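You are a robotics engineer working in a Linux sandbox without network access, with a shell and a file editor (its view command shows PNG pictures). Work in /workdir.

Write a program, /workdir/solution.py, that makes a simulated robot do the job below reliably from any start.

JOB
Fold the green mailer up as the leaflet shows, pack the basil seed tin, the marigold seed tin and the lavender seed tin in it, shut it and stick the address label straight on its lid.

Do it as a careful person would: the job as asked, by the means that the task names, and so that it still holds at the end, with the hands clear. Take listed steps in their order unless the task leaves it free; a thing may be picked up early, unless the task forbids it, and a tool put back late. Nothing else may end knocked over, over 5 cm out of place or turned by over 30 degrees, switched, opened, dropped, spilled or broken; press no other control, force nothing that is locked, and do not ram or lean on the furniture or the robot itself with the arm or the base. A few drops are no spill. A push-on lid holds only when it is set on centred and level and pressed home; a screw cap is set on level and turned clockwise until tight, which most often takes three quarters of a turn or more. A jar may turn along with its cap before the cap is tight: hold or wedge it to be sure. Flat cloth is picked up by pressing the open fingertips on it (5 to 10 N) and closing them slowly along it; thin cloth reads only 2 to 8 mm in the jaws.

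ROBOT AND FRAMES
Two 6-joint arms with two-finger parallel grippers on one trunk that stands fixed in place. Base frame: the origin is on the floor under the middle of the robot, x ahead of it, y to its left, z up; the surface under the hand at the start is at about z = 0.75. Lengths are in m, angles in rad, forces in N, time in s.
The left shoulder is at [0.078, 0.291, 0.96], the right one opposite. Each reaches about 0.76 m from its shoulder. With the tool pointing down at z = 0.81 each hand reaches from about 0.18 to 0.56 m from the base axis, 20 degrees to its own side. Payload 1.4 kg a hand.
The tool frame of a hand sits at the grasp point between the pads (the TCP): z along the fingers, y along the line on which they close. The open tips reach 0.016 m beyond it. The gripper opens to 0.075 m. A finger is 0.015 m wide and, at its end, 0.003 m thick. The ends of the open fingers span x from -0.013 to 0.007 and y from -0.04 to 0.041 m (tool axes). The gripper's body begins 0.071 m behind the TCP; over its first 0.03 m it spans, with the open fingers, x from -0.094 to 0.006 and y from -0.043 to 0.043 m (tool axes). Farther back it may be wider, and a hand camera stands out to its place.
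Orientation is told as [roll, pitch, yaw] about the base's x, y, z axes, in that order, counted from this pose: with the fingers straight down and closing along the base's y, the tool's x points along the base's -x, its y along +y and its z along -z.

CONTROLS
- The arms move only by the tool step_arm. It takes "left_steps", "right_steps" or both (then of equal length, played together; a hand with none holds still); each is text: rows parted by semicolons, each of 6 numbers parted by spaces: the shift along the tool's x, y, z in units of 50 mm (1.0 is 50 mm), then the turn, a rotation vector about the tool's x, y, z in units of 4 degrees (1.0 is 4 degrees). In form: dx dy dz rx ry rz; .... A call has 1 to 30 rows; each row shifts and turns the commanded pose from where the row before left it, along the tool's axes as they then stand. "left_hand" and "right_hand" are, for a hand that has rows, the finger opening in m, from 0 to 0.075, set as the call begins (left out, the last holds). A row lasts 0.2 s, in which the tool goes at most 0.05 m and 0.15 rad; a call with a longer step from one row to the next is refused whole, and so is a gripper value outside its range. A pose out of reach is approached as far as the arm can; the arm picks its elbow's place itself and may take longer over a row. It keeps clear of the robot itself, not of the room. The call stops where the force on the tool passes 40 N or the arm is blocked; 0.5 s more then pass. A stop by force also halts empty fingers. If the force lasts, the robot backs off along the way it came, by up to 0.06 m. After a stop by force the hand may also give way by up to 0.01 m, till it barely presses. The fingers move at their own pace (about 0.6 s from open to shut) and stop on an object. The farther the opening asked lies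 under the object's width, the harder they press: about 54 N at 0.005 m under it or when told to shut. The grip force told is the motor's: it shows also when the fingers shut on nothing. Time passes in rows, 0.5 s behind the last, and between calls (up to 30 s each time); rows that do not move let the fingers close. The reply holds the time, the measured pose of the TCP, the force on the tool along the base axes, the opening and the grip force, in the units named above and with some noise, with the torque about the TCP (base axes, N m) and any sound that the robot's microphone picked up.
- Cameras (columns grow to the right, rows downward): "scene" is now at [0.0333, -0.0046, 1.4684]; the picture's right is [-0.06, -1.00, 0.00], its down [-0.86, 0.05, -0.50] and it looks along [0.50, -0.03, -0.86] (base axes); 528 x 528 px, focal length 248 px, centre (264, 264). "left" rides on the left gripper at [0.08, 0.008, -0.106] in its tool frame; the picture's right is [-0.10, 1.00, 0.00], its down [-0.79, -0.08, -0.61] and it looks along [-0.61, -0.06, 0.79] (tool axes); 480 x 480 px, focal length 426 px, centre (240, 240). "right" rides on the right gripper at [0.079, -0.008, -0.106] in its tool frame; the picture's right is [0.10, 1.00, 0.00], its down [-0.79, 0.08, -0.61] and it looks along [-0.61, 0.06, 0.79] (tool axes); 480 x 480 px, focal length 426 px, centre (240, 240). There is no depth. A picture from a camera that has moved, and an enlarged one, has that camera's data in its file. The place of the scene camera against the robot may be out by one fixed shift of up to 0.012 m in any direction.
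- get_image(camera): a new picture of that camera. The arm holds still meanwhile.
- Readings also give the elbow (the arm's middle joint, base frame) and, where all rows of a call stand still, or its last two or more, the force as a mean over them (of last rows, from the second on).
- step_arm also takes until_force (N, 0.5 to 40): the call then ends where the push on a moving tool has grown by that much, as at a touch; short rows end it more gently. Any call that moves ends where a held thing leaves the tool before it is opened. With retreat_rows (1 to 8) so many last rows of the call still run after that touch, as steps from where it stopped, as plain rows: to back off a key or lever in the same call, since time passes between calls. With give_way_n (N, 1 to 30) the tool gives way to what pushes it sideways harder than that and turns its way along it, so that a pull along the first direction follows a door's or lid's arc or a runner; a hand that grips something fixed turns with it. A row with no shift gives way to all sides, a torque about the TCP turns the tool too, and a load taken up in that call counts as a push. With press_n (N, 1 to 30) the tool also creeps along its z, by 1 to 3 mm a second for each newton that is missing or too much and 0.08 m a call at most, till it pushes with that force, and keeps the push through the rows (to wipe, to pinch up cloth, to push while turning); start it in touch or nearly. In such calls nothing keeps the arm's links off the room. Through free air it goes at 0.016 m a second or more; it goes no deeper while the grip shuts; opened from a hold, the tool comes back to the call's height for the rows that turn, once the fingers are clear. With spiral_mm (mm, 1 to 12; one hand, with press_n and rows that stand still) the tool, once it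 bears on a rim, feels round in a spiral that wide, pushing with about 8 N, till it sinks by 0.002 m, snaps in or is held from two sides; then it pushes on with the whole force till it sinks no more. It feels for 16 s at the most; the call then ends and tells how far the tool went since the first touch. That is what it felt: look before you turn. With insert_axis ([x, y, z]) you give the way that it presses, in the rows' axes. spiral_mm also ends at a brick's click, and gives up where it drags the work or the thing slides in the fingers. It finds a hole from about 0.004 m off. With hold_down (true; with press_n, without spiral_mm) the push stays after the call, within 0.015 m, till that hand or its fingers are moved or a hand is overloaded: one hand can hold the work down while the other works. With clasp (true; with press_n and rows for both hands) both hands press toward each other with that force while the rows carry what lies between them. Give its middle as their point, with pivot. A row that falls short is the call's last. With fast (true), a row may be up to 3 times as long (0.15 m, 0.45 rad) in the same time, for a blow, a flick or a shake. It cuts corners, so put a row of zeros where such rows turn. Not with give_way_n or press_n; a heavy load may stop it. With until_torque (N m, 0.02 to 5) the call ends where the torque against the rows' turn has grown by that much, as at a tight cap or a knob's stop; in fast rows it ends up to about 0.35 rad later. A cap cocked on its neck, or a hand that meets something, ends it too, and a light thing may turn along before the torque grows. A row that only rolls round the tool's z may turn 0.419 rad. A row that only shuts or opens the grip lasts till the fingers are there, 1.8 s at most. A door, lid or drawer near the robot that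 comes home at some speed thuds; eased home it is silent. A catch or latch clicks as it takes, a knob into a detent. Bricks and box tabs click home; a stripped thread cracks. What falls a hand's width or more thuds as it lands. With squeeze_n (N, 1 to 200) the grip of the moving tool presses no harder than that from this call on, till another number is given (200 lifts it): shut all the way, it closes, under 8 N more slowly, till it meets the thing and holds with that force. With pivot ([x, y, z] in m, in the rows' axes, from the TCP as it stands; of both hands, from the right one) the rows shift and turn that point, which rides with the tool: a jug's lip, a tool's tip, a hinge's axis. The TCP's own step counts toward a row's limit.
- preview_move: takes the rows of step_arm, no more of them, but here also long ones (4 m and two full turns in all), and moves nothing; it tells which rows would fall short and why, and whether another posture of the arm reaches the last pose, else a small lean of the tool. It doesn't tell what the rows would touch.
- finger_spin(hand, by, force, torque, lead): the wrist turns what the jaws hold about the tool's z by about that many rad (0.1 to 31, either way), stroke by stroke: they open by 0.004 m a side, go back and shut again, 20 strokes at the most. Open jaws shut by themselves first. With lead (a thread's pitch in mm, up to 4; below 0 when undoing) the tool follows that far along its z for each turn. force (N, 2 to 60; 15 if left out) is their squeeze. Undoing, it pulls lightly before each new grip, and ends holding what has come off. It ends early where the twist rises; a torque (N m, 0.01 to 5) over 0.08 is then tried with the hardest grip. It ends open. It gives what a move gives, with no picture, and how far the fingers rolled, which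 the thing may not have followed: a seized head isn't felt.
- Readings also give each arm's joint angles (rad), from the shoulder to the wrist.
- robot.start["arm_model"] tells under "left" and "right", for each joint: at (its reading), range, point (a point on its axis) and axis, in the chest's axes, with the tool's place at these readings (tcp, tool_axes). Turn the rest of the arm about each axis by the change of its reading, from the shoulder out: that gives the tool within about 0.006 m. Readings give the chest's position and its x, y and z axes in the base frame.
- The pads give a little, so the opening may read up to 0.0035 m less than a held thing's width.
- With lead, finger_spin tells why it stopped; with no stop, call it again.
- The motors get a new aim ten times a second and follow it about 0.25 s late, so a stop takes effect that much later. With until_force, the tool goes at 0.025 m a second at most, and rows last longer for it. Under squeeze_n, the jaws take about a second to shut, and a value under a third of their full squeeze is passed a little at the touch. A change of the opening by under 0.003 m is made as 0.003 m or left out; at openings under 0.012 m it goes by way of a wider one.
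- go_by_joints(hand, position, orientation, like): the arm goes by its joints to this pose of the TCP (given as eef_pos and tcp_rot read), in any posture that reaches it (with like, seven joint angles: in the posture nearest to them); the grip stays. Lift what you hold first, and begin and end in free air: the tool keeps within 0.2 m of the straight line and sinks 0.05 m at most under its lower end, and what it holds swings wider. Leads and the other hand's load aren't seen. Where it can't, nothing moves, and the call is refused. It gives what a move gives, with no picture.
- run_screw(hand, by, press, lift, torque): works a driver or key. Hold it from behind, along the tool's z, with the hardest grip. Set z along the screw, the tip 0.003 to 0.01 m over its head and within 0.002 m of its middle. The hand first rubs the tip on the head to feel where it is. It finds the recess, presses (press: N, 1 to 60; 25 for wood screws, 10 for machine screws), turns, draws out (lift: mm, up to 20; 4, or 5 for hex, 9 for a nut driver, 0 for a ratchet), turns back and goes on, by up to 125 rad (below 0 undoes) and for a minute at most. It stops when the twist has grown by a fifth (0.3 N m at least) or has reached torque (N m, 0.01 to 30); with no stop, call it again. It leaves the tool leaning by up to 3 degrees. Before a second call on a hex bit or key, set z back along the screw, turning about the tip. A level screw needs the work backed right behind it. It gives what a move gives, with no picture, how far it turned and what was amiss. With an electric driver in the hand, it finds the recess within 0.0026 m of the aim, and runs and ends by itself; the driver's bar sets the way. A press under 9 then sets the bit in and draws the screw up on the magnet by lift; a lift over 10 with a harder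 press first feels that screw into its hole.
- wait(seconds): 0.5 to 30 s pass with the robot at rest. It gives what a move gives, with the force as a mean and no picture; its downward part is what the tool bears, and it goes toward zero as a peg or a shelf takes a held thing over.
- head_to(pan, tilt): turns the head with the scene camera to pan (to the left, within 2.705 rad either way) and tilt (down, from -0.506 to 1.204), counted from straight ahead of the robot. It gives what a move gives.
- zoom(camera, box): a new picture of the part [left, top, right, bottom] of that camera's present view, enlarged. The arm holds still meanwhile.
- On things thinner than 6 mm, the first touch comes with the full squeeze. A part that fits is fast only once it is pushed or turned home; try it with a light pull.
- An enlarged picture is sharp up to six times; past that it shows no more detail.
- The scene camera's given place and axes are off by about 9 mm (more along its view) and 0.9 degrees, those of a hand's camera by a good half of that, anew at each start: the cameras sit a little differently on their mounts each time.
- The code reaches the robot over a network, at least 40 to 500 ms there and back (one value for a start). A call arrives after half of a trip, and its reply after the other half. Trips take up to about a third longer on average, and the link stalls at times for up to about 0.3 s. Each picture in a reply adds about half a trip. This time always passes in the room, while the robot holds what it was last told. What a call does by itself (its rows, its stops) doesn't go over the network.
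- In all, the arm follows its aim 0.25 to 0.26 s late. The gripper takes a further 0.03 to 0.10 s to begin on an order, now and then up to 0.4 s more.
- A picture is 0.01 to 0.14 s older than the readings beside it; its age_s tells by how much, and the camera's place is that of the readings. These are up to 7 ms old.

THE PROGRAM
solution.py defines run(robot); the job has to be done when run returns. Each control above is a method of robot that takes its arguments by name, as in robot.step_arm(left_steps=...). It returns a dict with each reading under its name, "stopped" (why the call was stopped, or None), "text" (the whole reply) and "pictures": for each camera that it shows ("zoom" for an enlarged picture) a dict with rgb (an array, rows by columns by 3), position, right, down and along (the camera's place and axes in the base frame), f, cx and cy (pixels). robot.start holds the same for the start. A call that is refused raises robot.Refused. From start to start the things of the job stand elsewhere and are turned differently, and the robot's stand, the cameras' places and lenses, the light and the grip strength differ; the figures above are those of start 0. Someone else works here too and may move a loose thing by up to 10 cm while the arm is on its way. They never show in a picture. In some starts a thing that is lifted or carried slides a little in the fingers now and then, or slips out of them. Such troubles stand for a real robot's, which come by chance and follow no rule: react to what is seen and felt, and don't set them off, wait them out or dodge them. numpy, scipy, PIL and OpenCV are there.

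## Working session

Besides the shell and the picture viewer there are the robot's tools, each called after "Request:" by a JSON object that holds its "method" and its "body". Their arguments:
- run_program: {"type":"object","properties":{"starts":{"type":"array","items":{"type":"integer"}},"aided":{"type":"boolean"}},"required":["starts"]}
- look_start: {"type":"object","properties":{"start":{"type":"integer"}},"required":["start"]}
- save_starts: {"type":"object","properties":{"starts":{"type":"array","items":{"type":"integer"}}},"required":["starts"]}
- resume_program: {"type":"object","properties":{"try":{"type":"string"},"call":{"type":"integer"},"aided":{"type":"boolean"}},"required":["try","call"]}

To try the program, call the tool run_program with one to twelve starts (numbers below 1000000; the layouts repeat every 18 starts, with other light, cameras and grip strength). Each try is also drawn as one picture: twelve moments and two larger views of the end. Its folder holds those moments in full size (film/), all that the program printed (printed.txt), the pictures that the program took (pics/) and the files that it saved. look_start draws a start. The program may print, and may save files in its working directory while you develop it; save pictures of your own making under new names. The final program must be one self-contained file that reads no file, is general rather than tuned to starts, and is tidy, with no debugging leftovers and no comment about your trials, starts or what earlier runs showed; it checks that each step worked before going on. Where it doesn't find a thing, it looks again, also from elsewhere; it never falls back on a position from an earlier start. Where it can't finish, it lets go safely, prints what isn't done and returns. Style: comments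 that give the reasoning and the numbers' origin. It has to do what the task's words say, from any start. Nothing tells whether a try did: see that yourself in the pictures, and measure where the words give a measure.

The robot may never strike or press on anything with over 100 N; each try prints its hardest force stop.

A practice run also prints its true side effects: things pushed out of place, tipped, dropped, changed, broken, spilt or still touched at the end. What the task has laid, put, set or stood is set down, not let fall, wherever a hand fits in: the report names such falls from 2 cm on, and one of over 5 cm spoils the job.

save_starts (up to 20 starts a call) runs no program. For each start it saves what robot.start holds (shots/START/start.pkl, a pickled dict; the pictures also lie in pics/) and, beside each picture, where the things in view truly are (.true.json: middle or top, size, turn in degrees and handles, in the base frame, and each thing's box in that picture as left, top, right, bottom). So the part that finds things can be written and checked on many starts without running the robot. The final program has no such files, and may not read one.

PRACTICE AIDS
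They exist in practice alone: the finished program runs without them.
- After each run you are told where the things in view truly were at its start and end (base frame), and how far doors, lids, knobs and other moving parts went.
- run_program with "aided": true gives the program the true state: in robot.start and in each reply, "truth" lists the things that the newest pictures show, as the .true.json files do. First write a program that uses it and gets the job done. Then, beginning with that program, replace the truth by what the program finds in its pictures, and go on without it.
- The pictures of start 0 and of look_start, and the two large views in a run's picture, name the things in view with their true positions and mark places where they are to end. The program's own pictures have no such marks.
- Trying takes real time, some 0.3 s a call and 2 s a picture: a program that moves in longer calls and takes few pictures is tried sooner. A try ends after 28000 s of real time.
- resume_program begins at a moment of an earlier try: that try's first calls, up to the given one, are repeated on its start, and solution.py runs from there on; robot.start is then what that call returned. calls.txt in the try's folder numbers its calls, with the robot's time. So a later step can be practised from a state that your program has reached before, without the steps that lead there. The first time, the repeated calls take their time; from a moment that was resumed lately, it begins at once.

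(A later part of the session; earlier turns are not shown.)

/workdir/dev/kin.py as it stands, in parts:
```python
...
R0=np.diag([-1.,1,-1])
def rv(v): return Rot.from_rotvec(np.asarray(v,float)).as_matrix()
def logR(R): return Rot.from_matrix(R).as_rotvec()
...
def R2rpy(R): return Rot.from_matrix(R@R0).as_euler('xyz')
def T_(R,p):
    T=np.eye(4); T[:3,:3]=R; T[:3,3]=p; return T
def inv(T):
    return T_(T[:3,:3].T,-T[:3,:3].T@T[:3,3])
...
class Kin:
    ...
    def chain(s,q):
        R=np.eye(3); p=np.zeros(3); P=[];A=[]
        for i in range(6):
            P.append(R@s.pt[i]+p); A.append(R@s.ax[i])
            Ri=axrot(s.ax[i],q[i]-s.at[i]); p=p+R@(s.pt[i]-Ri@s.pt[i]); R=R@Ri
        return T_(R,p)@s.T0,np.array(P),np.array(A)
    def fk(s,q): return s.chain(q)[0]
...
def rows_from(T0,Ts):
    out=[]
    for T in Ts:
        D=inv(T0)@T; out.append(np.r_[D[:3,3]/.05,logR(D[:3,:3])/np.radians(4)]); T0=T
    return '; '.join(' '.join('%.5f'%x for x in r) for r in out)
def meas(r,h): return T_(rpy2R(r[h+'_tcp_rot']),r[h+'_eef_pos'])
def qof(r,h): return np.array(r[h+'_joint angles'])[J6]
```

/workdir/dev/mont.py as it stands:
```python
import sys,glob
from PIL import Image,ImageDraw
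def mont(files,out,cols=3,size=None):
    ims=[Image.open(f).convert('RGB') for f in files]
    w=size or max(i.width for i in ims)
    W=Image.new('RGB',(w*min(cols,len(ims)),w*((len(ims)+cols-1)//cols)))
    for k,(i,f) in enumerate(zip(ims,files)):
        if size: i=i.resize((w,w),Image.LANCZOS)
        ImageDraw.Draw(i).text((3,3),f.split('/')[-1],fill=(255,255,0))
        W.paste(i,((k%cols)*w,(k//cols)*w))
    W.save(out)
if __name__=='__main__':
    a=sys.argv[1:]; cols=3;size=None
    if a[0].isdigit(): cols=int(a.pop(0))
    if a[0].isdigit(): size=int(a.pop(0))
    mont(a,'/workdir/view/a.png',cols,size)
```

```bash
cd /workdir; cat > dev/errfit.py <<'E'
import sys; sys.path.insert(0,'dev')
from flat import *
MODEL=pickle.load(open('/workdir/shots/3/start.pkl','rb'))['arm_model']
np.set_printoptions(precision=1,suppress=True,linewidth=220)
def grav(k,q):
    T,P,A=k.chain(q); g=np.array([0,0,-9.81])
    # rough link masses
    pts=[(1,(P[1]+P[2])/2,1.4),(2,(P[2]+P[3])/2,1.0),(3,(P[3]+P[4])/2,.45),(4,P[5],.4),(5,P[5]+T[:3,2]*.04,.7)]
    return np.array([sum(m*np.cross(c-P[j],g)@A[j] for l,c,m in pts if l>=j) for j in range(6)])
def X(x): return T_(rv(x[3:]),x[:3])
if __name__=='__main__':
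 for run in('006_start3','006_start16'):
  F=pickle.load(open(f'runs/{run}/fits.pkl','rb'))
  for h in('right','left'):
    k=Kin(MODEL[h],np.array([0,0,.96]))
    A=[f for f in F if f['h']==h]
    for i,f in enumerate(A):
        f['dir']=np.sign(f['q']-A[i-1]['q']) if i else np.zeros(6); f['g']=grav(k,f['q'])
    A=[f for f in A[1:] if f['fit']['n']>75]
    if len(A)<10: continue
    print(run,h,len(A),'model-vs-read',np.abs([(k.fk(f['q'])[:3,3]-f['M'][:3,3])*1000 for f in A]).max(0), (inv(A[0]['M'])@A[0]['C'])[:3,3]*1000,(inv(A[5]['M'])@A[5]['C'])[:3,3]*1000)
    for mode in('off','off+g','off+g+sg','off+g+dir','off+g+sg+dir'):
        def pred(x,f):
            dq=x[:6].copy()
            if '+g' in mode: dq+=x[12:18]*f['g']
            if 'sg' in mode: dq+=x[18:24]*np.tanh(f['g']/.05)
            if 'dir' in mode: dq+=x[24:30]*f['dir']
            T=X(np.r_[x[30:32],0,0,0,0])@k.fk(f['q']+dq)@inv(k.fk(f['q']))@f['M']
            return T,T@inv(f['M'])@f['C']@X(x[6:12])
        def res(x,raw=False):
            o=[]
            for f in A:
                T,C=pred(x,f); Tt=f['fit']['T']@inv(C)@T
                o.append(np.r_[(Tt[:3,3]-T[:3,3])*1000,np.degrees(logR(Tt[:3,:3]@T[:3,:3].T))*4])
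            o=np.array(o)
            return o if raw else np.r_[o.ravel(),x[:6]/.04,x[6:9]/.004,x[9:12]/.008,x[12:30]/.02,x[30:]/.0005]
        r=least_squares(res,np.zeros(32),x_scale=.01); x=r.x*1000; o=res(r.x,True)
        print(' ',mode,'rms',np.round(o.std(0),2).tolist(),'off',x[:6],'cam',x[6:12],'g',x[12:18],'sg',x[18:24],'dir',x[24:30])
E
python3 dev/errfit.py
```

```text
006_start3 right 25 model-vs-read [0.5 0.5 0.7] [  81.    -7.8 -106.3] [  80.2   -6.4 -106.4]
  off rms [1.16, 1.47, 1.26, 0.78, 0.87, 0.71] off [  7.3   4.1  -6.9  13.4  28.7 -34.8] cam [-1.4 -1.1  2.  -1.9  0.5 -1.3] g [-0.  0.  0. -0. -0. -0.] sg [-0.  0.  0.  0.  0.  0.] dir [-0.  0.  0. -0.  0. -0.]
  off+g rms [0.9, 1.48, 1.2, 0.81, 0.68, 0.72] off [  7.4   0.1  11.9  14.3  28.7 -34.7] cam [-1.3 -1.7  2.9 -2.1  0.4 -1.5] g [ 0.   0.5 -4.8 16.5 -2.4 -0. ] sg [-0.  0.  0.  0.  0.  0.] dir [0. 0. 0. 0. 0. 0.]
  off+g+sg rms [0.92, 1.47, 1.19, 0.83, 0.65, 0.73] off [  7.4   0.5   9.6  14.1  28.6 -34.7] cam [-1.3 -1.7  2.9 -2.   0.4 -1.5] g [ 0.   0.4 -4.8 14.4  1.8 -0. ] sg [-0.   0.1  2.4  1.  -1.1 -0. ] dir [-0. -0.  0. -0. -0.  0.]
  off+g+dir rms [0.78, 1.2, 1.18, 0.78, 0.69, 0.5] off [  8.5  12.1   5.6  12.   29.3 -33.9] cam [-1.3 -0.8  1.3 -2.9  0.4 -1.5] g [-0.  -0.2 -3.8 11.1 -3.8  0. ] sg [-0.  0. -0. -0. -0. -0.] dir [-3.1  0.4 -0.8 -0.7 -0.7  1. ]
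  off+g+sg+dir rms [0.8, 1.19, 1.16, 0.8, 0.66, 0.51] off [  8.4  10.2   4.6  11.8  29.2 -33.9] cam [-1.3 -0.7  1.3 -2.8  0.4 -1.5] g [ 0.  -0.3 -3.8  8.8 -0.9  0. ] sg [ 0.   2.5  1.2  1.  -0.8  0. ] dir [-3.1  0.5 -0.7 -0.7 -0.7  1. ]
006_start3 left 26 model-vs-read [0.7 0.5 0.6] [  80.6    7.4 -106.7] [  80.1    7.3 -107.4]
  off rms [1.38, 2.35, 1.49, 1.02, 1.03, 0.72] off [-20.7  22.  -29.2  81.7  -7.9 -25.2] cam [-3.3 -1.   5.  -2.8  9.1 11.3] g [ 0.  0. -0.  0.  0.  0.] sg [ 0. -0.  0. -0.  0.  0.] dir [0. 0. 0. 0. 0. 0.]
  off+g rms [1.11, 2.31, 1.27, 1.24, 1.09, 0.73] off [-20.1  34.1 -45.8  78.8  -6.5 -24.6] cam [-3.2 -1.7  5.5 -0.9  7.8  9.8] g [ 0.  -1.   1.6 16.2  7.1  0. ] sg [ 0. -0. -0.  0.  0.  0.] dir [0. 0. 0. 0. 0. 0.]
  off+g+sg rms [1.11, 2.3, 1.24, 1.25, 1.07, 0.74] off [-20.1  26.9 -38.   79.4  -6.4 -24.6] cam [-3.2 -1.7  5.5 -0.6  7.7  9.7] g [-0.  -1.   2.  17.2 -4.7  0. ] sg [ 0.   6.7 -9.5 -1.2  2.7  0. ] dir [-0.  0. -0.  0.  0.  0.]
  off+g+dir rms [1.09, 1.95, 1.3, 1.19, 1.06, 0.88] off [-20.3  44.1 -50.6  80.1  -6.3 -25. ] cam [-3.3 -0.9  3.9 -1.9  7.8  9.8] g [ 0.  -1.3  1.6 10.1  4.3  0. ] sg [ 0. -0.  0. -0.  0.  0.] dir [-3.3  0.4  1.8  0.5 -1.7 -1.3]
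  off+g+sg+dir rms [1.08, 1.93, 1.27, 1.2, 1.05, 0.89] off [-20.4  35.2 -41.7  80.3  -6.2 -25. ] cam [-3.3 -0.9  3.9 -1.5  7.7  9.8] g [ -0.   -1.2   1.9  10.9 -11.1   0. ] sg [ -0.    8.8 -10.4  -0.7   3.5   0.1] dir [-3.4  0.5  1.8  0.5 -1.8 -1.4]
006_start16 right 24 model-vs-read [0.7 0.6 0.6] [  79.7   -9.  -106.2] [  80.5   -8.8 -106.4]
  off rms [1.67, 1.66, 1.24, 0.68, 1.04, 0.62] off [  5.4   6.3 -16.4  46.5  22.  -37.8] cam [-1.9 -2.4  1.2  8.2  1.1  2. ] g [ 0. -0. -0.  0.  0.  0.] sg [0. 0. 0. 0. 0. 0.] dir [ 0.  0.  0.  0. -0.  0.]
  off+g rms [1.26, 1.63, 1.16, 0.94, 0.9, 0.64] off [  5.4  15.7 -12.   48.8  22.1 -37.6] cam [-1.8 -3.2  2.   7.9  0.7  1.5] g [ 0.  -0.6 -2.9 18.2 -6.5 -0. ] sg [0. 0. 0. 0. 0. 0.] dir [0. 0. 0. 0. 0. 0.]
  off+g+sg rms [1.31, 1.63, 1.13, 0.92, 0.81, 0.64] off [  5.1  13.6  -9.4  48.3  22.  -38. ] cam [-1.8 -3.1  1.9  8.   0.6  1.4] g [ 0.  -0.7 -2.9 13.7 -7.7 -0. ] sg [-0.   3.4 -2.4  2.   0.2 -0. ] dir [ 0. -0. -0.  0. -0.  0.]
  off+g+dir rms [0.98, 1.35, 1.13, 0.9, 0.93, 0.56] off [  6.4  28.5 -29.   47.8  22.3 -36.7] cam [-1.8 -2.4  0.1  6.9  0.6  1.4] g [  0.   -1.3  -0.1   8.9 -11.3   0. ] sg [ 0. -0. -0. -0.  0. -0.] dir [-3.9  0.5  0.5 -1.4 -2.  -0.4]
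  off+g+sg+dir rms [1.05, 1.37, 1.09, 0.86, 0.82, 0.56] off [  6.1  24.4 -22.6  47.1  22.2 -37.1] cam [-1.7 -2.3 -0.   6.9  0.4  1.2] g [  0.   -1.4  -0.2   3.6 -16.3   0. ] sg [-0.   6.1 -5.6  2.4  1.2  0. ] dir [-4.   0.6  0.5 -1.2 -1.9 -0.4]
```

```bash
cd /workdir; cat > dev/mot.py <<'E'
DB=np.array([.006,.020,.010,.009,.011,.012])
def X(x): return T_(rv(x[3:]),x[:3])
def interp(A,B,n):
    w=logR(B[:3,:3]@A[:3,:3].T)
    return [T_(rv(w*k/n)@A[:3,:3],A[:3,3]+(B[:3,3]-A[:3,3])*k/n) for k in range(1,n+1)]
def nsteps(A,B,ds,da):
    return max(1,int(np.ceil(max(np.linalg.norm(B[:3,3]-A[:3,3])/ds,np.linalg.norm(logR(B[:3,:3]@A[:3,:3].T))/da)-1e-6)))
def grav(k,q):
    T,P,A=k.chain(q); g=np.array([0,0,-9.81])
    pts=[(1,(P[1]+P[2])/2,1.4),(2,(P[2]+P[3])/2,1.0),(3,(P[3]+P[4])/2,.45),(4,P[5],.4),(5,P[5]+T[:3,2]*.04,.7)]
    return np.array([sum(m*np.cross(c-P[j],g)@A[j] for l,c,m in pts if l>=j) for j in range(6)])
CAL3={'right':([7.4,.1,11.9,14.3,28.7,-34.7],[-1.3,-1.7,2.9,-2.1,.4,-1.5],[0,.5,-4.8,16.5,-2.4,0]),
      'left':([-20.1,34.1,-45.8,78.8,-6.5,-24.6],[-3.2,-1.7,5.5,-.9,7.8,9.8],[0,-1,1.6,16.2,7.1,0])}
TIP=T_(np.eye(3),[0,0,.016])
class Unreach(Exception): pass
class Hand:
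    """poses are of the fingertips' end (16 mm beyond the TCP), as they truly are"""
    def __init__(s,st,h):
        s.h=h; s.k=Kin(st['arm_model'][h],np.array(st['chest position']))
        s.o,s.mount,s.g=[np.array(v)/1000 for v in CAL3[h]]
        s.q=qof(st,h); s.sync(st)
    def dq(s,q): return s.o+s.g*grav(s.k,q)
    def true(s,q): return s.k.fk(q+s.dq(q))@TIP
    def sync(s,r):
        s.cmd=meas(r,s.h); s.q=s.k.ik(s.cmd,qof(r,s.h),lim=False)[0]; s.qd=s.q.copy(); s.off=np.zeros(6); s.des=s.true(s.q)
    def ik(s,T,q0):
        q,e=s.k.ik(T@inv(TIP),q0+s.dq(q0),lim=False); q=q-s.dq(q-s.o)
        m=min((q-s.k.rng[:,0]).min(),(s.k.rng[:,1]-q).min())
        if e>1e-3 or m<.03: raise Unreach('%s %s e=%.4f q=%s'%(s.h,np.round(T[:3,3],3),e,np.round(q,2)))
        return q
class Count:
    def __init__(s,rb,n): s.rb=rb; s.n=n; s.start=rb.start
    def __getattr__(s,k):
        f=getattr(s.rb,k)
        def g(**kw): s.n+=1; return f(**kw)
        return g
class Bot:
    def __init__(s,robot,load=None):
        if load:
            d,n=pickle.load(open(load,'rb')); d['H']={h:(lambda o:(o.__dict__.update(v),setattr(o,'k',Kin(d['st']['arm_model'][h],np.array(d['st']['chest position']))),o)[2])(Hand.__new__(Hand)) for h,v in d['H'].items()}
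            s.__dict__.update(d); s.rb=Count(robot,n); return
        s.rb=Count(robot,0); s.r=robot.start; s.st=robot.start
        s.H={h:Hand(s.r,h) for h in('left','right')}
        s.truth={}; s.cam=s.r['pictures']['scene']
        s.note(s.r)
    def save(s,name):
        d={k:v for k,v in s.__dict__.items() if k!='rb'}; d['H']={h:{k:v for k,v in H.__dict__.items() if k!='k'} for h,H in s.H.items()}
        pickle.dump((d,s.rb.n),open(name+'.pkl','wb')); print('SAVED',name,'call',s.rb.n)
    def note(s,r):
        s.r=r
        for t in r.get('truth',[]): s.truth[t['name']]=t
        for h,H in s.H.items(): H.q=H.k.ik(meas(r,h),qof(r,h),lim=False)[0]
    def pose(s,h): return s.H[h].true(s.H[h].q)
    def resync(s,h):
        H=s.H[h]; T=H.k.fk(H.qd); r=s.rb.go_by_joints(hand=h,position=list(T[:3,3]),orientation=list(R2rpy(T[:3,:3]))); s.note(r)
        H.cmd=T; H.off[:]=0
    def playq(s,Q,grip={},**kw):
        n=max(len(p) for p in Q.values())
        for a in range(0,n,30):
            args=dict(kw)
            for h,p in Q.items():
                H=s.H[h]; p=(list(p)+[p[-1]]*(n-len(p)))[a:a+30]; C=[]
                for q in p:
                    H.off=np.clip(H.off+(q-H.qd)*8,-DB,DB); H.qd=q; C.append(H.k.fk(q+H.off))
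                args[h+'_steps']=rows_from(H.cmd,C); H.cmd=C[-1]; H.des=H.true(H.qd)
                if h in grip: args[h+'_hand']=grip[h]
            r=s.rb.step_arm(**args); s.note(r)
            if r['stopped']:
                print('STOP',r['stopped'])
                for h in Q: s.H[h].sync(r)
                break
        return r
    def play(s,paths,grip={},**kw):
        Q={}
        for h,p in paths.items():
            q=s.H[h].qd; Q[h]=[]
            for T in p: q=s.H[h].ik(T,q); Q[h].append(q)
        return s.playq(Q,grip,**kw)
    def swing(s,grip={},**tg):
        Q={}
        q1={h:s.H[h].ik(T,s.H[h].qd) for h,T in tg.items()}; n=1
        for h in tg:
            H=s.H[h]; F=[H.k.fk(H.qd+(q1[h]-H.qd)*k/20) for k in range(21)]
            n=max(n,int(np.ceil(max(nsteps(a,b,.00035,.001) for a,b in zip(F,F[1:]))/5)))
        return s.playq({h:[s.H[h].qd+(q1[h]-s.H[h].qd)*min(k/n,1) for k in range(1,n+3)] for h in tg},grip)
    def go(s,ds=.025,da=.08,grip={},kw={},hold=0,**tg):
        P={h:[] for h in tg}; cur={h:s.H[h].des for h in tg}
        tg={h:(v if isinstance(v,list) else [v]) for h,v in tg.items()}
        for i in range(max(map(len,tg.values()))):
            nx={h:v[min(i,len(v)-1)] for h,v in tg.items()}
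            n=max(nsteps(cur[h],nx[h],ds,da) for h in tg)
            for h in tg: P[h]+=interp(cur[h],nx[h],n)
            cur=nx
        for h in tg: P[h]+=[P[h][-1]]*hold
        return s.play(P,grip,**kw)
    def grip(s,h,w,n=3,**kw): return s.playq({h:[s.H[h].qd]*n},{h:w},**kw)
    def rep(s,tag,*hs):
        o=str(tag); Bi=inv(s.B)
        for h in hs:
            M=Bi@s.pose(h); D=Bi@s.H[h].des
            o+=' %s p=%s err=%s rot=%.1f F=%s w=%.1f'%(h[0],np.round(M[:3,3]*1000,1),np.round((M[:3,3]-D[:3,3])*1000,1),np.degrees(np.linalg.norm(logR(M[:3,:3]@D[:3,:3].T))),np.round(Bi[:3,:3]@s.r[h+'_ft_force'],1),s.r[h+'_gripper_width']*1000)
        ex=[l for l in s.r['text'].split('\n') if 'sound' in l or 'heard' in l or 'click' in l]
        print(o,*ex)
    def ang(s,tag=''):
        print('   ',tag,{t['name'][13:]:t['now'] for t in s.r.get('truth',[]) if 'now' in t and abs(t['now'])>.5},[ (t['centre'],t['yaw'],t['tilt']) for t in s.r.get('truth',[]) if t['name']=='green mailer'])
    def seen(s,r):
        s.r=dict(s.r,truth=r.get('truth',[]))
        for t in r.get('truth',[]): s.truth[t['name']]=t
    def look(s,P=None,half=.2):
        c=s.cam; P=s.P(0,40,20) if P is None else P
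        d=np.array(P)-c['position']; z=d@c['along']; u=c['cx']+c['f']*d@c['right']/z; v=c['cy']+c['f']*d@c['down']/z; w=max(44,half*c['f']/z)
        r=s.rb.zoom(camera='scene',box=[int(u-w),int(v-w),int(u+w),int(v+w)]); s.seen(r)
        return r['pictures']['zoom']
    def pic(s,cam):
        r=s.rb.get_image(camera=cam); s.seen(r)
        return r['pictures'][cam]
    def box_from_truth(s):
        m=s.truth['green mailer']; s.B=T_(Rz(m['yaw']),[m['centre'][0],m['centre'][1],.75])
    def P(s,x,y,z): return (s.B@np.array([x/1000,y/1000,z/1000,1]))[:3]
    def T(s,x,y,z,R):
        """R is given in a frame that equals the base frame when the box lies straight"""
        return T_(s.B[:3,:3]@Rz(90)@R@R0,s.P(x,y,z))
def Rz(d): return rv([0,0,np.radians(d)])
def Ry(d): return rv([0,np.radians(d),0])
def Rx(d): return rv([np.radians(d),0,0])
def cosd(a): return np.cos(np.radians(a))
def sind(a): return np.sin(np.radians(a))
E
cat > dev/e4.py <<'E'
def run(robot):
    b=Bot(robot); b.box_from_truth(); T=b.T
    RL=Rz(-70)@Ry(-35); RR=Rz(90)@Rx(15)@Ry(-15)
    b.swing(left=T(-50,20,100,RL),right=T(50,-115,100,RR),grip={'left':0,'right':0}); b.resync('left'); b.resync('right')
    for z in (20,10,6,3,0,-3):
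        b.go(left=T(-50,20,z,RL),right=T(50,-115,z,RR),hold=1); b.rep('z%g'%z,'left','right')
    b.go(left=T(-50,20,-20,RL),right=T(50,-115,1,RR)); b.rep('hold','left','right')
    b.save('s1')
    b.pic('right')
    for y in (-110,-105,-102,-99,-96):
        b.go(right=T(50,y,0,RR),ds=.005); b.rep('y%g'%y,'right')
    b.pic('right'); b.ang()
    for a in range(10,130,10):
        r=42 if a<40 else 35; b.go(right=T(50,-54-r*cosd(a),r*sind(a),RR),ds=.005); b.rep('a%g'%a,'right')
        if a%30==0: b.look(); b.ang()
    b.go(right=[T(50,-110,30,RR),T(50,-130,100,RR)])
    b.look(); b.ang()
E
cat dev/kin.py dev/mot.py dev/e4.py > solution.py
```

```text
(no output)
```

Request:
{"method": "run_program", "body": {"starts": [3], "aided": true}}

```text
start 3: the program ran to its end; ended at 36 s after 35 calls; force stops 0; side effects: sp mailer is still touched; picture: runs/007_start3/film.png
truly, at the start (base frame, m): green mailer middle [0.461, -0.066, 0.751], turned -93.0 degrees; basil seed tin middle [0.474, 0.274, 0.782], turned -87.0 degrees; green mailer inside top [0.465, -0.066, 0.752], turned -93.0 degrees; marigold seed tin middle [0.478, 0.198, 0.782], turned -87.0 degrees; lavender seed tin middle [0.55, 0.278, 0.782], turned -87.0 degrees; address label middle [0.524, -0.42, 0.825], turned -90.0 degrees; label feeder middle [0.56, -0.42, 0.787], turned -90.0 degrees; green mailer right inner wall middle [0.453, -0.231, 0.751], turned to 0.0 degrees (shut 90.0, open 0.0); green mailer right front ear middle [0.379, -0.168, 0.751], turned to -0.0 degrees (shut 90.0, open 0.0); green mailer right wall top middle [0.454, -0.204, 0.751], turned to 0.0 degrees (shut 90.0, open 0.0); seed tin tray middle [0.514, 0.238, 0.765], turned -87.0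 degrees; green mailer right outer wall middle [0.455, -0.177, 0.751], turned to -0.0 degrees (shut 90.0, open 0.0); tomato seed tin middle [0.554, 0.202, 0.782], turned -87.0 degrees; green mailer right back ear middle [0.532, -0.176, 0.751], turned to 0.0 degrees (shut 90.0, open 0.0)
truly, at the end (base frame, m): green mailer middle [0.479, -0.073, 0.751], turned -93.0 degrees; basil seed tin middle [0.474, 0.274, 0.782], turned -87.0 degrees; marigold seed tin middle [0.478, 0.198, 0.782], turned -87.0 degrees; lavender seed tin middle [0.55, 0.278, 0.782], turned -87.0 degrees; green mailer left outer wall middle [0.485, 0.038, 0.751], turned to 0.0 degrees (shut 90.0, open 0.0); green mailer left back ear middle [0.561, 0.03, 0.751], turned to 0.0 degrees (shut 90.0, open 0.0); green mailer back wall middle [0.558, -0.077, 0.751], turned to 0.0 degrees (shut 90.0, open 0.0); green mailer left wall top middle [0.486, 0.065, 0.751], turned to -0.0 degrees (shut 90.0, open 0.0); green mailer left inner wall middle [0.487, 0.092, 0.751], turned to -0.0 degrees (shut 90.0, open 0.0); green mailer left front ear middle [0.408, 0.037, 0.751], turned to 0.0 degrees (shut 90.0, open 0.0); green mailer front wall middle [0.401, -0.069, 0.751], turned to 0.3 degrees (shut 90.0, open 0.0); green mailer left lid wing middle [0.642, 0.015, 0.751], turned to 0.0 degrees (shut 90.0, open 0.0); green mailer right front ear middle [0.397, -0.176, 0.751], turned to 0.0 degrees (shut 90.0, open 0.0); green mailer lid middle [0.635, -0.081, 0.751], turned to 0.0 degrees (shut 90.0, open 0.0); green mailer right outer wall middle [0.474, -0.184, 0.751], turned to 0.0 degrees (shut 90.0, open 0.0); green mailer right back ear middle [0.551, -0.183, 0.751], turned to 0.0 degrees (shut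 90.0, open 0.0)
truly, parts that move: green mailer right inner wall turns from 90 (shut) to 0 (open) degrees: 0 at the start, 0 to 0 on the way, 0 at the end; green mailer right front ear turns from 90 (shut) to 0 (open) degrees: -0 at the start, -0 to -0 on the way, 0 at the end; green mailer right wall top turns from 90 (shut) to 0 (open) degrees: 0 at the start, 0 to 0 on the way, -0 at the end; green mailer right outer wall turns from 90 (shut) to 0 (open) degrees: -0 at the start, -0 to -0 on the way, 0 at the end; green mailer right back ear turns from 90 (shut) to 0 (open) degrees: 0 at the start, 0 to 0 on the way, 0 at the end; green mailer left outer wall turns from 90 (shut) to 0 (open) degrees: -0 at the start, -0 to -0 on the way, 0 at the end; green mailer front wall turns from 90 (shut) to 0 (open) degrees: 0 at the start, 0 to 0.3 on the way, 0.3 at the end; green mailer back wall turns from 90 (shut) to 0 (open) degrees: -0 at the start, -0 to -0 on the way, 0 at the end
r=[ 1.7 -1.8  3. ] rot=0.3 F=[ 0.3 -1.   0.8] w=0.0 r p=[  49.7 -116.2    5.7] err=[-0.4 -1.2 -0.2] rot=0.2 F=[ 0.3 -0.4  0.7] w=0.0
z3 l p=[-48.1  19.1   8. ] err=[ 1.9 -0.9  5. ] rot=0.3 F=[-0.2  0.2  2.4] w=0.0 r p=[  49.5 -115.7    2.5] err=[-0.6 -0.7 -0.5] rot=0.2 F=[0.6 0.3 1.6] w=0.0
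z0 l p=[-47.9  18.9   7.6] err=[ 2.1 -1.   7.6] rot=0.1 F=[-0.2 -0.5  3.9] w=0.0 r p=[  49.  -115.2    2.1] err=[-1.  -0.2  2.1] rot=0.2 F=[ 0.2 -0.1  3.9] w=0.0
z-3 l p=[-47.   20.3   7.8] err=[ 3.   0.3 10.8] rot=0.4 F=[-0.9 -0.9  5.4] w=0.0 r p=[  48.9 -115.2    1.5] err=[-1.1 -0.2  4.5] rot=0.3 F=[0.1 0.5 6.2] w=0.0
hold l p=[-43.   24.9   6.2] err=[ 7.   5.  26.2] rot=1.9 F=[-3.5 -3.5 10.8] w=0.0 r p=[  48.7 -116.     2.9] err=[-1.3 -0.9  1.9] rot=0.3 F=[-0.2  0.2 -1. ] w=0.0
SAVED s1 call 10
y-110 r p=[  49.7 -113.4    1.8] err=[-0.3 -3.4  1.8] rot=0.3 F=[-0.9 -3.   2.5] w=0.0
y-105 r p=[  50.3 -111.9    1.9] err=[ 0.3 -6.9  1.9] rot=1.4 F=[-0.6 -3.1  1.5] w=0.0
y-102 r p=[  51.  -109.9    1.7] err=[ 1.  -7.9  1.7] rot=1.7 F=[ 0.5 -2.8  1.4] w=0.0
y-99 r p=[  51.7 -107.5    1.5] err=[ 1.7 -8.4  1.5] rot=1.7 F=[ 0.1 -3.1  2. ] w=0.0
y-96 r p=[  52.6 -104.5    1.8] err=[ 2.6 -8.5  1.9] rot=1.8 F=[-0.1 -3.3  1.4] w=0.0
     {} [([0.467, -0.072, 0.751], -93.0, 0)]
a10 r p=[ 53.7 -99.3   4. ] err=[ 3.7 -3.9 -3.2] rot=1.2 F=[-0.8 -0.6 -1.3] w=0.0
a20 r p=[ 52.  -95.9  11.6] err=[ 2.  -2.4 -2.7] rot=0.7 F=[ 0.3 -1.  -1.9] w=0.0
a30 r p=[ 51.6 -93.1  17.1] err=[ 1.6 -2.7 -3.9] rot=0.7 F=[-0.8  0.1 -1.7] w=0.0
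     {} [([0.468, -0.072, 0.751], -93.0, 0)]
a40 r p=[ 50.9 -82.8  22.5] err=[ 0.9 -2.   0.1] rot=0.2 F=[ 0.3 -1.4  0.8] w=0.0
a50 r p=[ 51.4 -77.8  27. ] err=[ 1.4 -1.3  0.2] rot=0.1 F=[ 1.  -2.6  0.5] w=0.0
a60 r p=[ 51.  -72.7  30.6] err=[ 1.  -1.2  0.3] rot=0.2 F=[ 0.3 -2.7  0.6] w=0.0
     {} [([0.468, -0.072, 0.751], -93.0, 0)]
a70 r p=[ 51.9 -71.3  32.5] err=[ 1.9 -5.3 -0.3] rot=1.0 F=[ 0.8 -3.5  0.3] w=0.0
a80 r p=[ 53.6 -70.1  34. ] err=[  3.6 -10.   -0.4] rot=1.9 F=[ 1.9 -4.5  0.5] w=0.0
a90 r p=[ 54.7 -68.7  35.5] err=[  4.7 -14.7   0.6] rot=2.9 F=[ 0.7 -5.3  1. ] w=0.0
     {} [([0.472, -0.073, 0.751], -93.0, 0)]
a100 r p=[ 55.7 -66.4  36.7] err=[  5.7 -18.5   2.3] rot=3.9 F=[ 1.  -7.   1.3] w=0.0
a110 r p=[ 55.7 -64.4  36.4] err=[  5.7 -22.4   3.6] rot=4.7 F=[ 1.9 -7.8  3. ] w=0.0
a120 r p=[ 56.  -63.   36.8] err=[  6.  -26.5   6.6] rot=5.6 F=[ 2.4 -9.1  2.9] w=0.0
     {} [([0.479, -0.073, 0.751], -93.0, 0)]
     {} [([0.479, -0.073, 0.751], -93.0, 0)]
```

```bash
cd /workdir; head -4 runs/007_start3/printed.txt; python3 dev/mont.py 3 440 $(ls runs/007_start3/pics/*.png | grep -v 000_ | head -6)
```

```text
z20 l p=[-49.5  15.9  20.4] err=[ 0.5 -4.1  0.3] rot=0.8 F=[-0.7 -0.7  0.7] w=0.0 r p=[  50.6 -117.7   19.6] err=[ 0.6 -2.7 -0.4] rot=0.4 F=[-0.6  0.6  0. ] w=0.0
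z10 l p=[-48.6  17.5  12.5] err=[ 1.4 -2.4  2.5] rot=0.4 F=[0.9 0.5 1.4] w=0.0 r p=[  49.7 -116.7    9.5] err=[-0.4 -1.7 -0.5] rot=0.2 F=[-0.9  0.6  0.7] w=0.0
z6 l p=[-48.3  18.2   9. ] err=[ 1.7 -1.8  3. ] rot=0.3 F=[ 0.3 -1.   0.8] w=0.0 r p=[  49.7 -116.2    5.7] err=[-0.4 -1.2 -0.2] rot=0.2 F=[ 0.3 -0.4  0.7] w=0.0
z3 l p=[-48.1  19.1   8. ] err=[ 1.9 -0.9  5. ] rot=0.3 F=[-0.2  0.2  2.4] w=0.0 r p=[  49.5 -115.7    2.5] err=[-0.6 -0.7 -0.5] rot=0.2 F=[0.6 0.3 1.6] w=0.0
```

View /workdir/view/a.png

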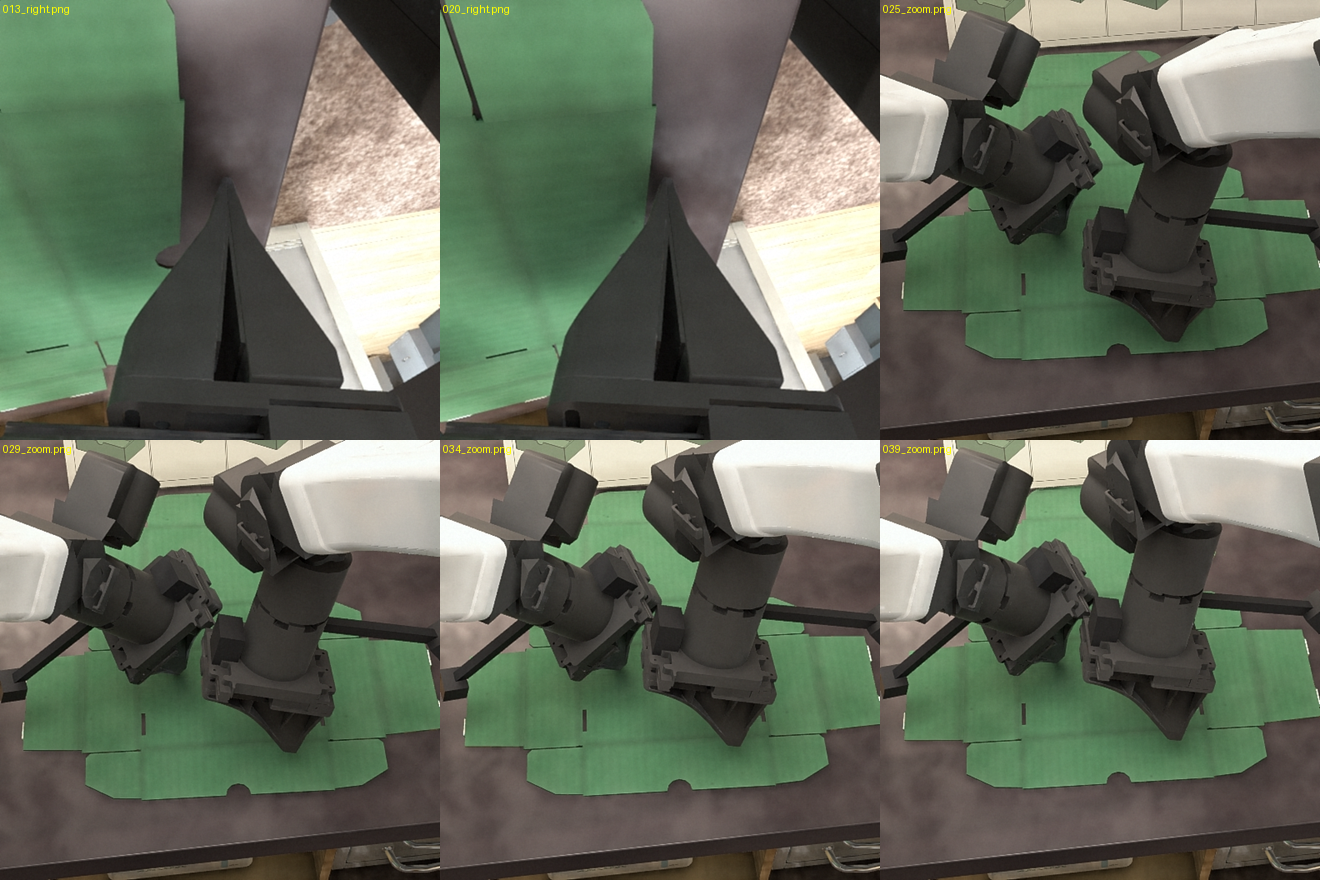

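```bash
cd /workdir; cat > dev/e5.py <<'E'
def run(robot):
    b=Bot(robot); b.box_from_truth(); T=b.T; data=[]
    def shot(tag,half,off):
        M=b.pose('right'); data.append(dict(tag=tag,T=M,pic=b.look((M@np.r_[off,1])[:3],half),w=b.r['right_gripper_width']))
    data.append(dict(tag='blank',pic=b.look(b.P(0,60,0),.23)))
    # tool pointing to the left, seen square-on by the scene camera
    p=np.array([.36,.0,.98]); v=p-b.cam['position']; v/=np.linalg.norm(v)
    z=np.array([0,1.,0]); z-=v*(v@z); z/=np.linalg.norm(z)
    for tag,R in(('side',np.c_[np.cross(v,z),v,z]),('side2',np.c_[np.cross(-v,z),-v,z]),('top',np.c_[v,np.cross(z,v),z]),('top2',np.c_[-v,np.cross(z,-v),z])):
        try: b.swing(right=T_(R,p),grip={'right':0})
        except Unreach as e: print(tag,e); continue
        b.grip('right',0); b.rep(tag,'right'); shot(tag,.2,[-.02,0,-.12]); shot(tag+'_tip',.07,[-.02,0,-.05])
        if tag.startswith('top'):
            b.grip('right',.075,5); shot(tag+'_open',.1,[-.02,0,-.06])
    pickle.dump(data,open('data.pkl','wb'))
    # stiffness: press on the table and lean in all directions
    log=[]; H=b.H['right']
    for R,(x,y) in((Rz(30)@Ry(-20),(220,-90)),(Rz(0)@Ry(-40),(200,120))):
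        b.swing(right=T(x,y,80,R),grip={'right':0}); b.resync('right'); b.go(right=T(x,y,5,R),hold=2); 
        for d in((0,0,-2),(0,0,-5),(0,0,-10),(0,0,-15),(8,0,-15),(16,0,-15),(-8,0,-15),(-16,0,-15),(0,8,-15),(0,-8,-15),(0,0,-15),(0,0,-5),(0,0,5)):
            b.go(right=T(x+d[0],y+d[1],d[2],R),hold=4); b.rep(d,'right')
            log.append((H.qd+H.off,H.q.copy(),np.r_[b.r.get('right_mean force',b.r['right_ft_force']),b.r['right_wrist_torque']]))
        b.go(right=T(x,y,80,R))
    pickle.dump(log,open('log.pkl','wb'))
E
cat dev/kin.py dev/mot.py dev/e5.py > solution.py
```

```text
(no output)
```

Request:
{"method": "run_program", "body": {"starts": [3], "aided": true}}

```text
start 3: the program crashed; ended at 8 s after 6 calls; force stops 0; side effects: none; picture: runs/008_start3/film.png
truly, at the start (base frame, m): green mailer middle [0.461, -0.066, 0.751], turned -93.0 degrees; basil seed tin middle [0.474, 0.274, 0.782], turned -87.0 degrees; green mailer inside top [0.465, -0.066, 0.752], turned -93.0 degrees; marigold seed tin middle [0.478, 0.198, 0.782], turned -87.0 degrees; lavender seed tin middle [0.55, 0.278, 0.782], turned -87.0 degrees; address label middle [0.524, -0.42, 0.825], turned -90.0 degrees; label feeder middle [0.56, -0.42, 0.787], turned -90.0 degrees; green mailer right inner wall middle [0.453, -0.231, 0.751], turned to 0.0 degrees (shut 90.0, open 0.0); green mailer right front ear middle [0.379, -0.168, 0.751], turned to -0.0 degrees (shut 90.0, open 0.0); green mailer right wall top middle [0.454, -0.204, 0.751], turned to 0.0 degrees (shut 90.0, open 0.0); seed tin tray middle [0.514, 0.238, 0.765], turned -87.0 degrees; green mailer right outer wall middle [0.455, -0.177, 0.751], turned to -0.0 degrees (shut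 90.0, open 0.0); tomato seed tin middle [0.554, 0.202, 0.782], turned -87.0 degrees; green mailer right back ear middle [0.532, -0.176, 0.751], turned to 0.0 degrees (shut 90.0, open 0.0)
truly, at the end (base frame, m): green mailer middle [0.461, -0.066, 0.751], turned -93.0 degrees; basil seed tin middle [0.474, 0.274, 0.782], turned -87.0 degrees; green mailer inside top [0.465, -0.066, 0.752], turned -93.0 degrees; marigold seed tin middle [0.478, 0.198, 0.782], turned -87.0 degrees; lavender seed tin middle [0.55, 0.278, 0.782], turned -87.0 degrees; green mailer front wall middle [0.383, -0.062, 0.751], turned to 0.0 degrees (shut 90.0, open 0.0); green mailer left front ear middle [0.39, 0.044, 0.751], turned to -0.0 degrees (shut 90.0, open 0.0); green mailer left outer wall middle [0.467, 0.045, 0.751], turned to -0.0 degrees (shut 90.0, open 0.0); green mailer left wall top middle [0.468, 0.072, 0.751], turned to 0.0 degrees (shut 90.0, open 0.0); green mailer right front ear middle [0.379, -0.168, 0.751], turned to -0.0 degrees (shut 90.0, open 0.0); green mailer left inner wall middle [0.469, 0.099, 0.751], turned to 0.0 degrees (shut 90.0, open 0.0); green mailer right outer wall middle [0.455, -0.177, 0.751], turned to -0.0 degrees (shut 90.0, open 0.0); green mailer back wall middle [0.539, -0.07, 0.751], turned to -0.0 degrees (shut 90.0, open 0.0); green mailer left back ear middle [0.543, 0.037, 0.751], turned to 0.0 degrees (shut 90.0, open 0.0); green mailer right wall top middle [0.454, -0.204, 0.751], turned to 0.0 degrees (shut 90.0, open 0.0); green mailer right inner wall middle [0.453, -0.231, 0.751], turned to 0.0 degrees (shut 90.0, open 0.0)
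truly, parts that move: green mailer right inner wall turns from 90 (shut) to 0 (open) degrees: 0 at the start, 0 to 0 on the way, 0 at the end; green mailer right front ear turns from 90 (shut) to 0 (open) degrees: -0 at the start, -0 to -0 on the way, -0 at the end; green mailer right wall top turns from 90 (shut) to 0 (open) degrees: 0 at the start, 0 to 0 on the way, 0 at the end; green mailer right outer wall turns from 90 (shut) to 0 (open) degrees: -0 at the start, -0 to -0 on the way, -0 at the end; green mailer right back ear turns from 90 (shut) to 0 (open) degrees: 0 at the start, 0 to 0 on the way, 0 at the end; green mailer front wall turns from 90 (shut) to 0 (open) degrees: 0 at the start, 0 to 0 on the way, 0 at the end; green mailer left front ear turns from 90 (shut) to 0 (open) degrees: -0 at the start, -0 to -0 on the way, -0 at the end; green mailer left outer wall turns from 90 (shut) to 0 (open) degrees: -0 at the start, -0 to -0 on the way, -0 at the end
side right [0.36 0.   0.98] e=0.0000 q=[ 0.41  0.76  1.93  1.99 -0.44  1.05]
side2 r p=[ -60.9 -107.3  227.5] err=[-0.3 -2.9 -2.4] rot=1.0 F=[-0.5  1.4  1.1] w=0.0
Traceback (most recent call last):
  File "solution.py", line 186, in run
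    try: b.swing(right=T_(R,p),grip={'right':0})
         ~~~~~~~^^^^^^^^^^^^^^^^^^^^^^^^^^^^^^^^
  File "solution.py", line 134, in swing
    return s.playq({h:[s.H[h].qd+(q1[h]-s.H[h].qd)*min(k/n,1) for k in range(1,n+3)] for h in tg},grip)
           ~~~~~~~^^^^^^^^^^^^^^^^^^^^^^^^^^^^^^^^^^^^^^^^^^^^^^^^^^^^^^^^^^^^^^^^^^^^^^^^^^^^^^^^^^^^^
  File "solution.py", line 116, in playq
    r=s.rb.step_arm(**args); s.note(r)
  File "solution.py", line 84, in g
    def g(**kw): s.n+=1; return f(**kw)
                                ~^^^^^^
Refused: row 1 steps farther than a row can; nothing moved
```

```bash
cd /workdir; sed -i 's/nsteps(a,b,.00035,.001)/nsteps(a,b,.00028,.0008)/' dev/mot.py; cat dev/kin.py dev/mot.py dev/e5.py > solution.py
```

```text
(no output)
```

Request:
{"method": "run_program", "body": {"starts": [3], "aided": true}}

```text
start 3: the program ran to its end; ended at 79 s after 45 calls; force stops 0; side effects: none; picture: runs/009_start3/film.png
truly, at the start (base frame, m): green mailer middle [0.461, -0.066, 0.751], turned -93.0 degrees; basil seed tin middle [0.474, 0.274, 0.782], turned -87.0 degrees; green mailer inside top [0.465, -0.066, 0.752], turned -93.0 degrees; marigold seed tin middle [0.478, 0.198, 0.782], turned -87.0 degrees; lavender seed tin middle [0.55, 0.278, 0.782], turned -87.0 degrees; address label middle [0.524, -0.42, 0.825], turned -90.0 degrees; label feeder middle [0.56, -0.42, 0.787], turned -90.0 degrees; green mailer right inner wall middle [0.453, -0.231, 0.751], turned to 0.0 degrees (shut 90.0, open 0.0); green mailer right front ear middle [0.379, -0.168, 0.751], turned to -0.0 degrees (shut 90.0, open 0.0); green mailer right wall top middle [0.454, -0.204, 0.751], turned to 0.0 degrees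 (shut 90.0, open 0.0); seed tin tray middle [0.514, 0.238, 0.765], turned -87.0 degrees; green mailer right outer wall middle [0.455, -0.177, 0.751], turned to -0.0 degrees (shut 90.0, open 0.0); tomato seed tin middle [0.554, 0.202, 0.782], turned -87.0 degrees; green mailer right back ear middle [0.532, -0.176, 0.751], turned to 0.0 degrees (shut 90.0, open 0.0)
truly, at the end (base frame, m): green mailer middle [0.461, -0.066, 0.751], turned -93.0 degrees; basil seed tin middle [0.474, 0.274, 0.782], turned -87.0 degrees; green mailer inside top [0.465, -0.066, 0.752], turned -93.0 degrees; marigold seed tin middle [0.478, 0.198, 0.782], turned -87.0 degrees; lavender seed tin middle [0.55, 0.278, 0.782], turned -87.0 degrees; address label middle [0.524, -0.42, 0.825], turned -90.0 degrees; green mailer right back ear middle [0.532, -0.176, 0.751], turned to 0.0 degrees (shut 90.0, open 0.0); green mailer right lid wing middle [0.614, -0.17, 0.751], turned to 0.0 degrees (shut 90.0, open 0.0); green mailer right inner wall middle [0.453, -0.231, 0.751], turned to 0.0 degrees (shut 90.0, open 0.0); green mailer right wall top middle [0.454, -0.204, 0.751], turned to 0.0 degrees (shut 90.0, open 0.0); label feeder middle [0.56, -0.42, 0.787], turned -90.0 degrees; green mailer right outer wall middle [0.455, -0.177, 0.751], turned to -0.0 degrees (shut 90.0, open 0.0); green mailer back wall middle [0.539, -0.07, 0.751], turned to -0.0 degrees (shut 90.0, open 0.0); green mailer lid middle [0.617, -0.074, 0.751], turned to -0.0 degrees (shut 90.0, open 0.0); green mailer right front ear middle [0.379, -0.168, 0.751], turned to -0.0 degrees (shut 90.0, open 0.0); green mailer tuck flap middle [0.691, -0.078, 0.751], turned to -0.0 degrees (shut 90.0, open 0.0)
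truly, parts that move: green mailer right inner wall turns from 90 (shut) to 0 (open) degrees: 0 at the start, 0 to 0 on the way, 0 at the end; green mailer right front ear turns from 90 (shut) to 0 (open) degrees: -0 at the start, -0 to -0 on the way, -0 at the end; green mailer right wall top turns from 90 (shut) to 0 (open) degrees: 0 at the start, 0 to 0 on the way, 0 at the end; green mailer right outer wall turns from 90 (shut) to 0 (open) degrees: -0 at the start, -0 to -0 on the way, -0 at the end; green mailer right back ear turns from 90 (shut) to 0 (open) degrees: 0 at the start, 0 to 0 on the way, 0 at the end; green mailer front wall turns from 90 (shut) to 0 (open) degrees: 0 at the start, 0 to 0 on the way, 0 at the end; green mailer left front ear turns from 90 (shut) to 0 (open) degrees: -0 at the start, -0 to -0 on the way, -0 at the end; green mailer left outer wall turns from 90 (shut) to 0 (open) degrees: -0 at the start, -0 to -0 on the way, -0 at the end
ght [0.36 0.   0.98] e=0.0000 q=[ 0.34  0.64  2.36 -1.5   0.31  2.63]
(0, 0, -2) r p=[219.9 -92.2   0.7] err=[-0.2 -2.1  2.7] rot=0.5 F=[ 1.7 -1.4  9.7] w=0.0
(0, 0, -5) r p=[219.9 -92.2   0.5] err=[-0.1 -2.1  5.5] rot=0.5 F=[ 0.7 -4.1 12.2] w=0.0
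(0, 0, -10) r p=[ 2.198e+02 -9.220e+01  1.000e-01] err=[-0.2 -2.  10.1] rot=0.5 F=[ 1.7 -6.1 20.1] w=0.0
(0, 0, -15) r p=[219.8 -92.2  -0.3] err=[-0.2 -2.1 14.8] rot=0.5 F=[ 0.7 -6.8 25.5] w=0.0
(8, 0, -15) r p=[ 2.223e+02 -9.210e+01 -1.000e-01] err=[-5.7 -2.  15. ] rot=1.8 F=[-0.5 -4.6 22.5] w=0.0
(16, 0, -15) r p=[ 2.231e+02 -9.200e+01  1.000e-01] err=[-12.9  -1.9  15.1] rot=3.7 F=[-1.2 -5.5 20.3] w=0.0
(-8, 0, -15) r p=[ 2.188e+02 -9.210e+01  1.000e-01] err=[ 6.8 -2.  15.1] rot=2.0 F=[ 2.8 -8.1 24.7] w=0.0
(-16, 0, -15) r p=[ 2.182e+02 -9.210e+01 -1.000e-01] err=[14.2 -2.  14.9] rot=3.4 F=[ 4.1 -7.9 25.3] w=0.0
(0, 8, -15) r p=[ 2.21e+02 -9.17e+01 -1.00e-01] err=[ 1.  -9.6 14.9] rot=2.6 F=[ 0.8 -7.7 25.1] w=0.0
(0, -8, -15) r p=[219.6 -92.5   0.7] err=[-0.4  5.6 15.8] rot=1.5 F=[ 2.9 -3.3 16.6] w=0.0
(0, 0, -15) r p=[221.1 -91.9   0. ] err=[ 1.1 -1.8 15.1] rot=1.5 F=[ 1.4 -8.7 24.7] w=0.0
(0, 0, -5) r p=[220.  -91.5   1.5] err=[-0.  -1.4  6.5] rot=1.0 F=[-0.4 -2.2  5.4] w=0.0
(0, 0, 5) r p=[220.5 -89.2   5.7] err=[0.5 0.9 0.7] rot=0.2 F=[ 0.4  0.4 -1.3] w=0.0
(0, 0, -2) r p=[199.5 120.7   1.7] err=[-0.6  0.8  3.8] rot=0.2 F=[-0.2 -2.4  4.2] w=0.0
(0, 0, -5) r p=[199.4 120.7   1.5] err=[-0.7  0.8  6.6] rot=0.2 F=[ 1.2 -3.2  6.4] w=0.0
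(0, 0, -10) r p=[199.4 120.5   1.2] err=[-0.6  0.6 11.3] rot=0.1 F=[ 1.5 -5.1  9.2] w=0.0
(0, 0, -15) r p=[199.7 120.5   0.8] err=[-0.3  0.6 15.9] rot=0.2 F=[ 1.1 -7.4 12. ] w=0.0
(8, 0, -15) r p=[202.3 121.3   1.2] err=[-5.7  1.4 16.3] rot=1.0 F=[-0.8 -6.1 11.7] w=0.0
(16, 0, -15) r p=[203.4 121.7   1.8] err=[-12.6   1.8  16.8] rot=2.3 F=[-1.2 -4.7  8.9] w=0.0
(-8, 0, -15) r p=[198.1 120.6   1.1] err=[ 6.1  0.7 16.1] rot=1.5 F=[ 1.8 -9.1 11.2] w=0.0
(-16, 0, -15) r p=[197.2 120.6   0.9] err=[13.2  0.7 15.9] rot=2.8 F=[  3.9 -10.2  11.1] w=0.0
(0, 8, -15) r p=[201.7 121.6   0.6] err=[ 1.7 -6.3 15.6] rot=1.1 F=[  1.  -12.4  14.9] w=0.0
(0, -8, -15) r p=[199.  120.8   1.9] err=[-1.  9. 17.] rot=2.4 F=[ 1.2 -1.8  6. ] w=0.0
(0, 0, -15) r p=[201.9 121.1   0.8] err=[ 1.9  1.2 15.9] rot=0.9 F=[ 0.2 -9.9 12. ] w=0.0
(0, 0, -5) r p=[201.8 121.9   2.8] err=[1.8 2.  7.8] rot=0.9 F=[-0.3 -2.8  2.3] w=0.0
(0, 0, 5) r p=[201.7 121.6   3.5] err=[ 1.7  1.7 -1.5] rot=0.7 F=[-0.9  1.4 -0.9] w=0.0
```

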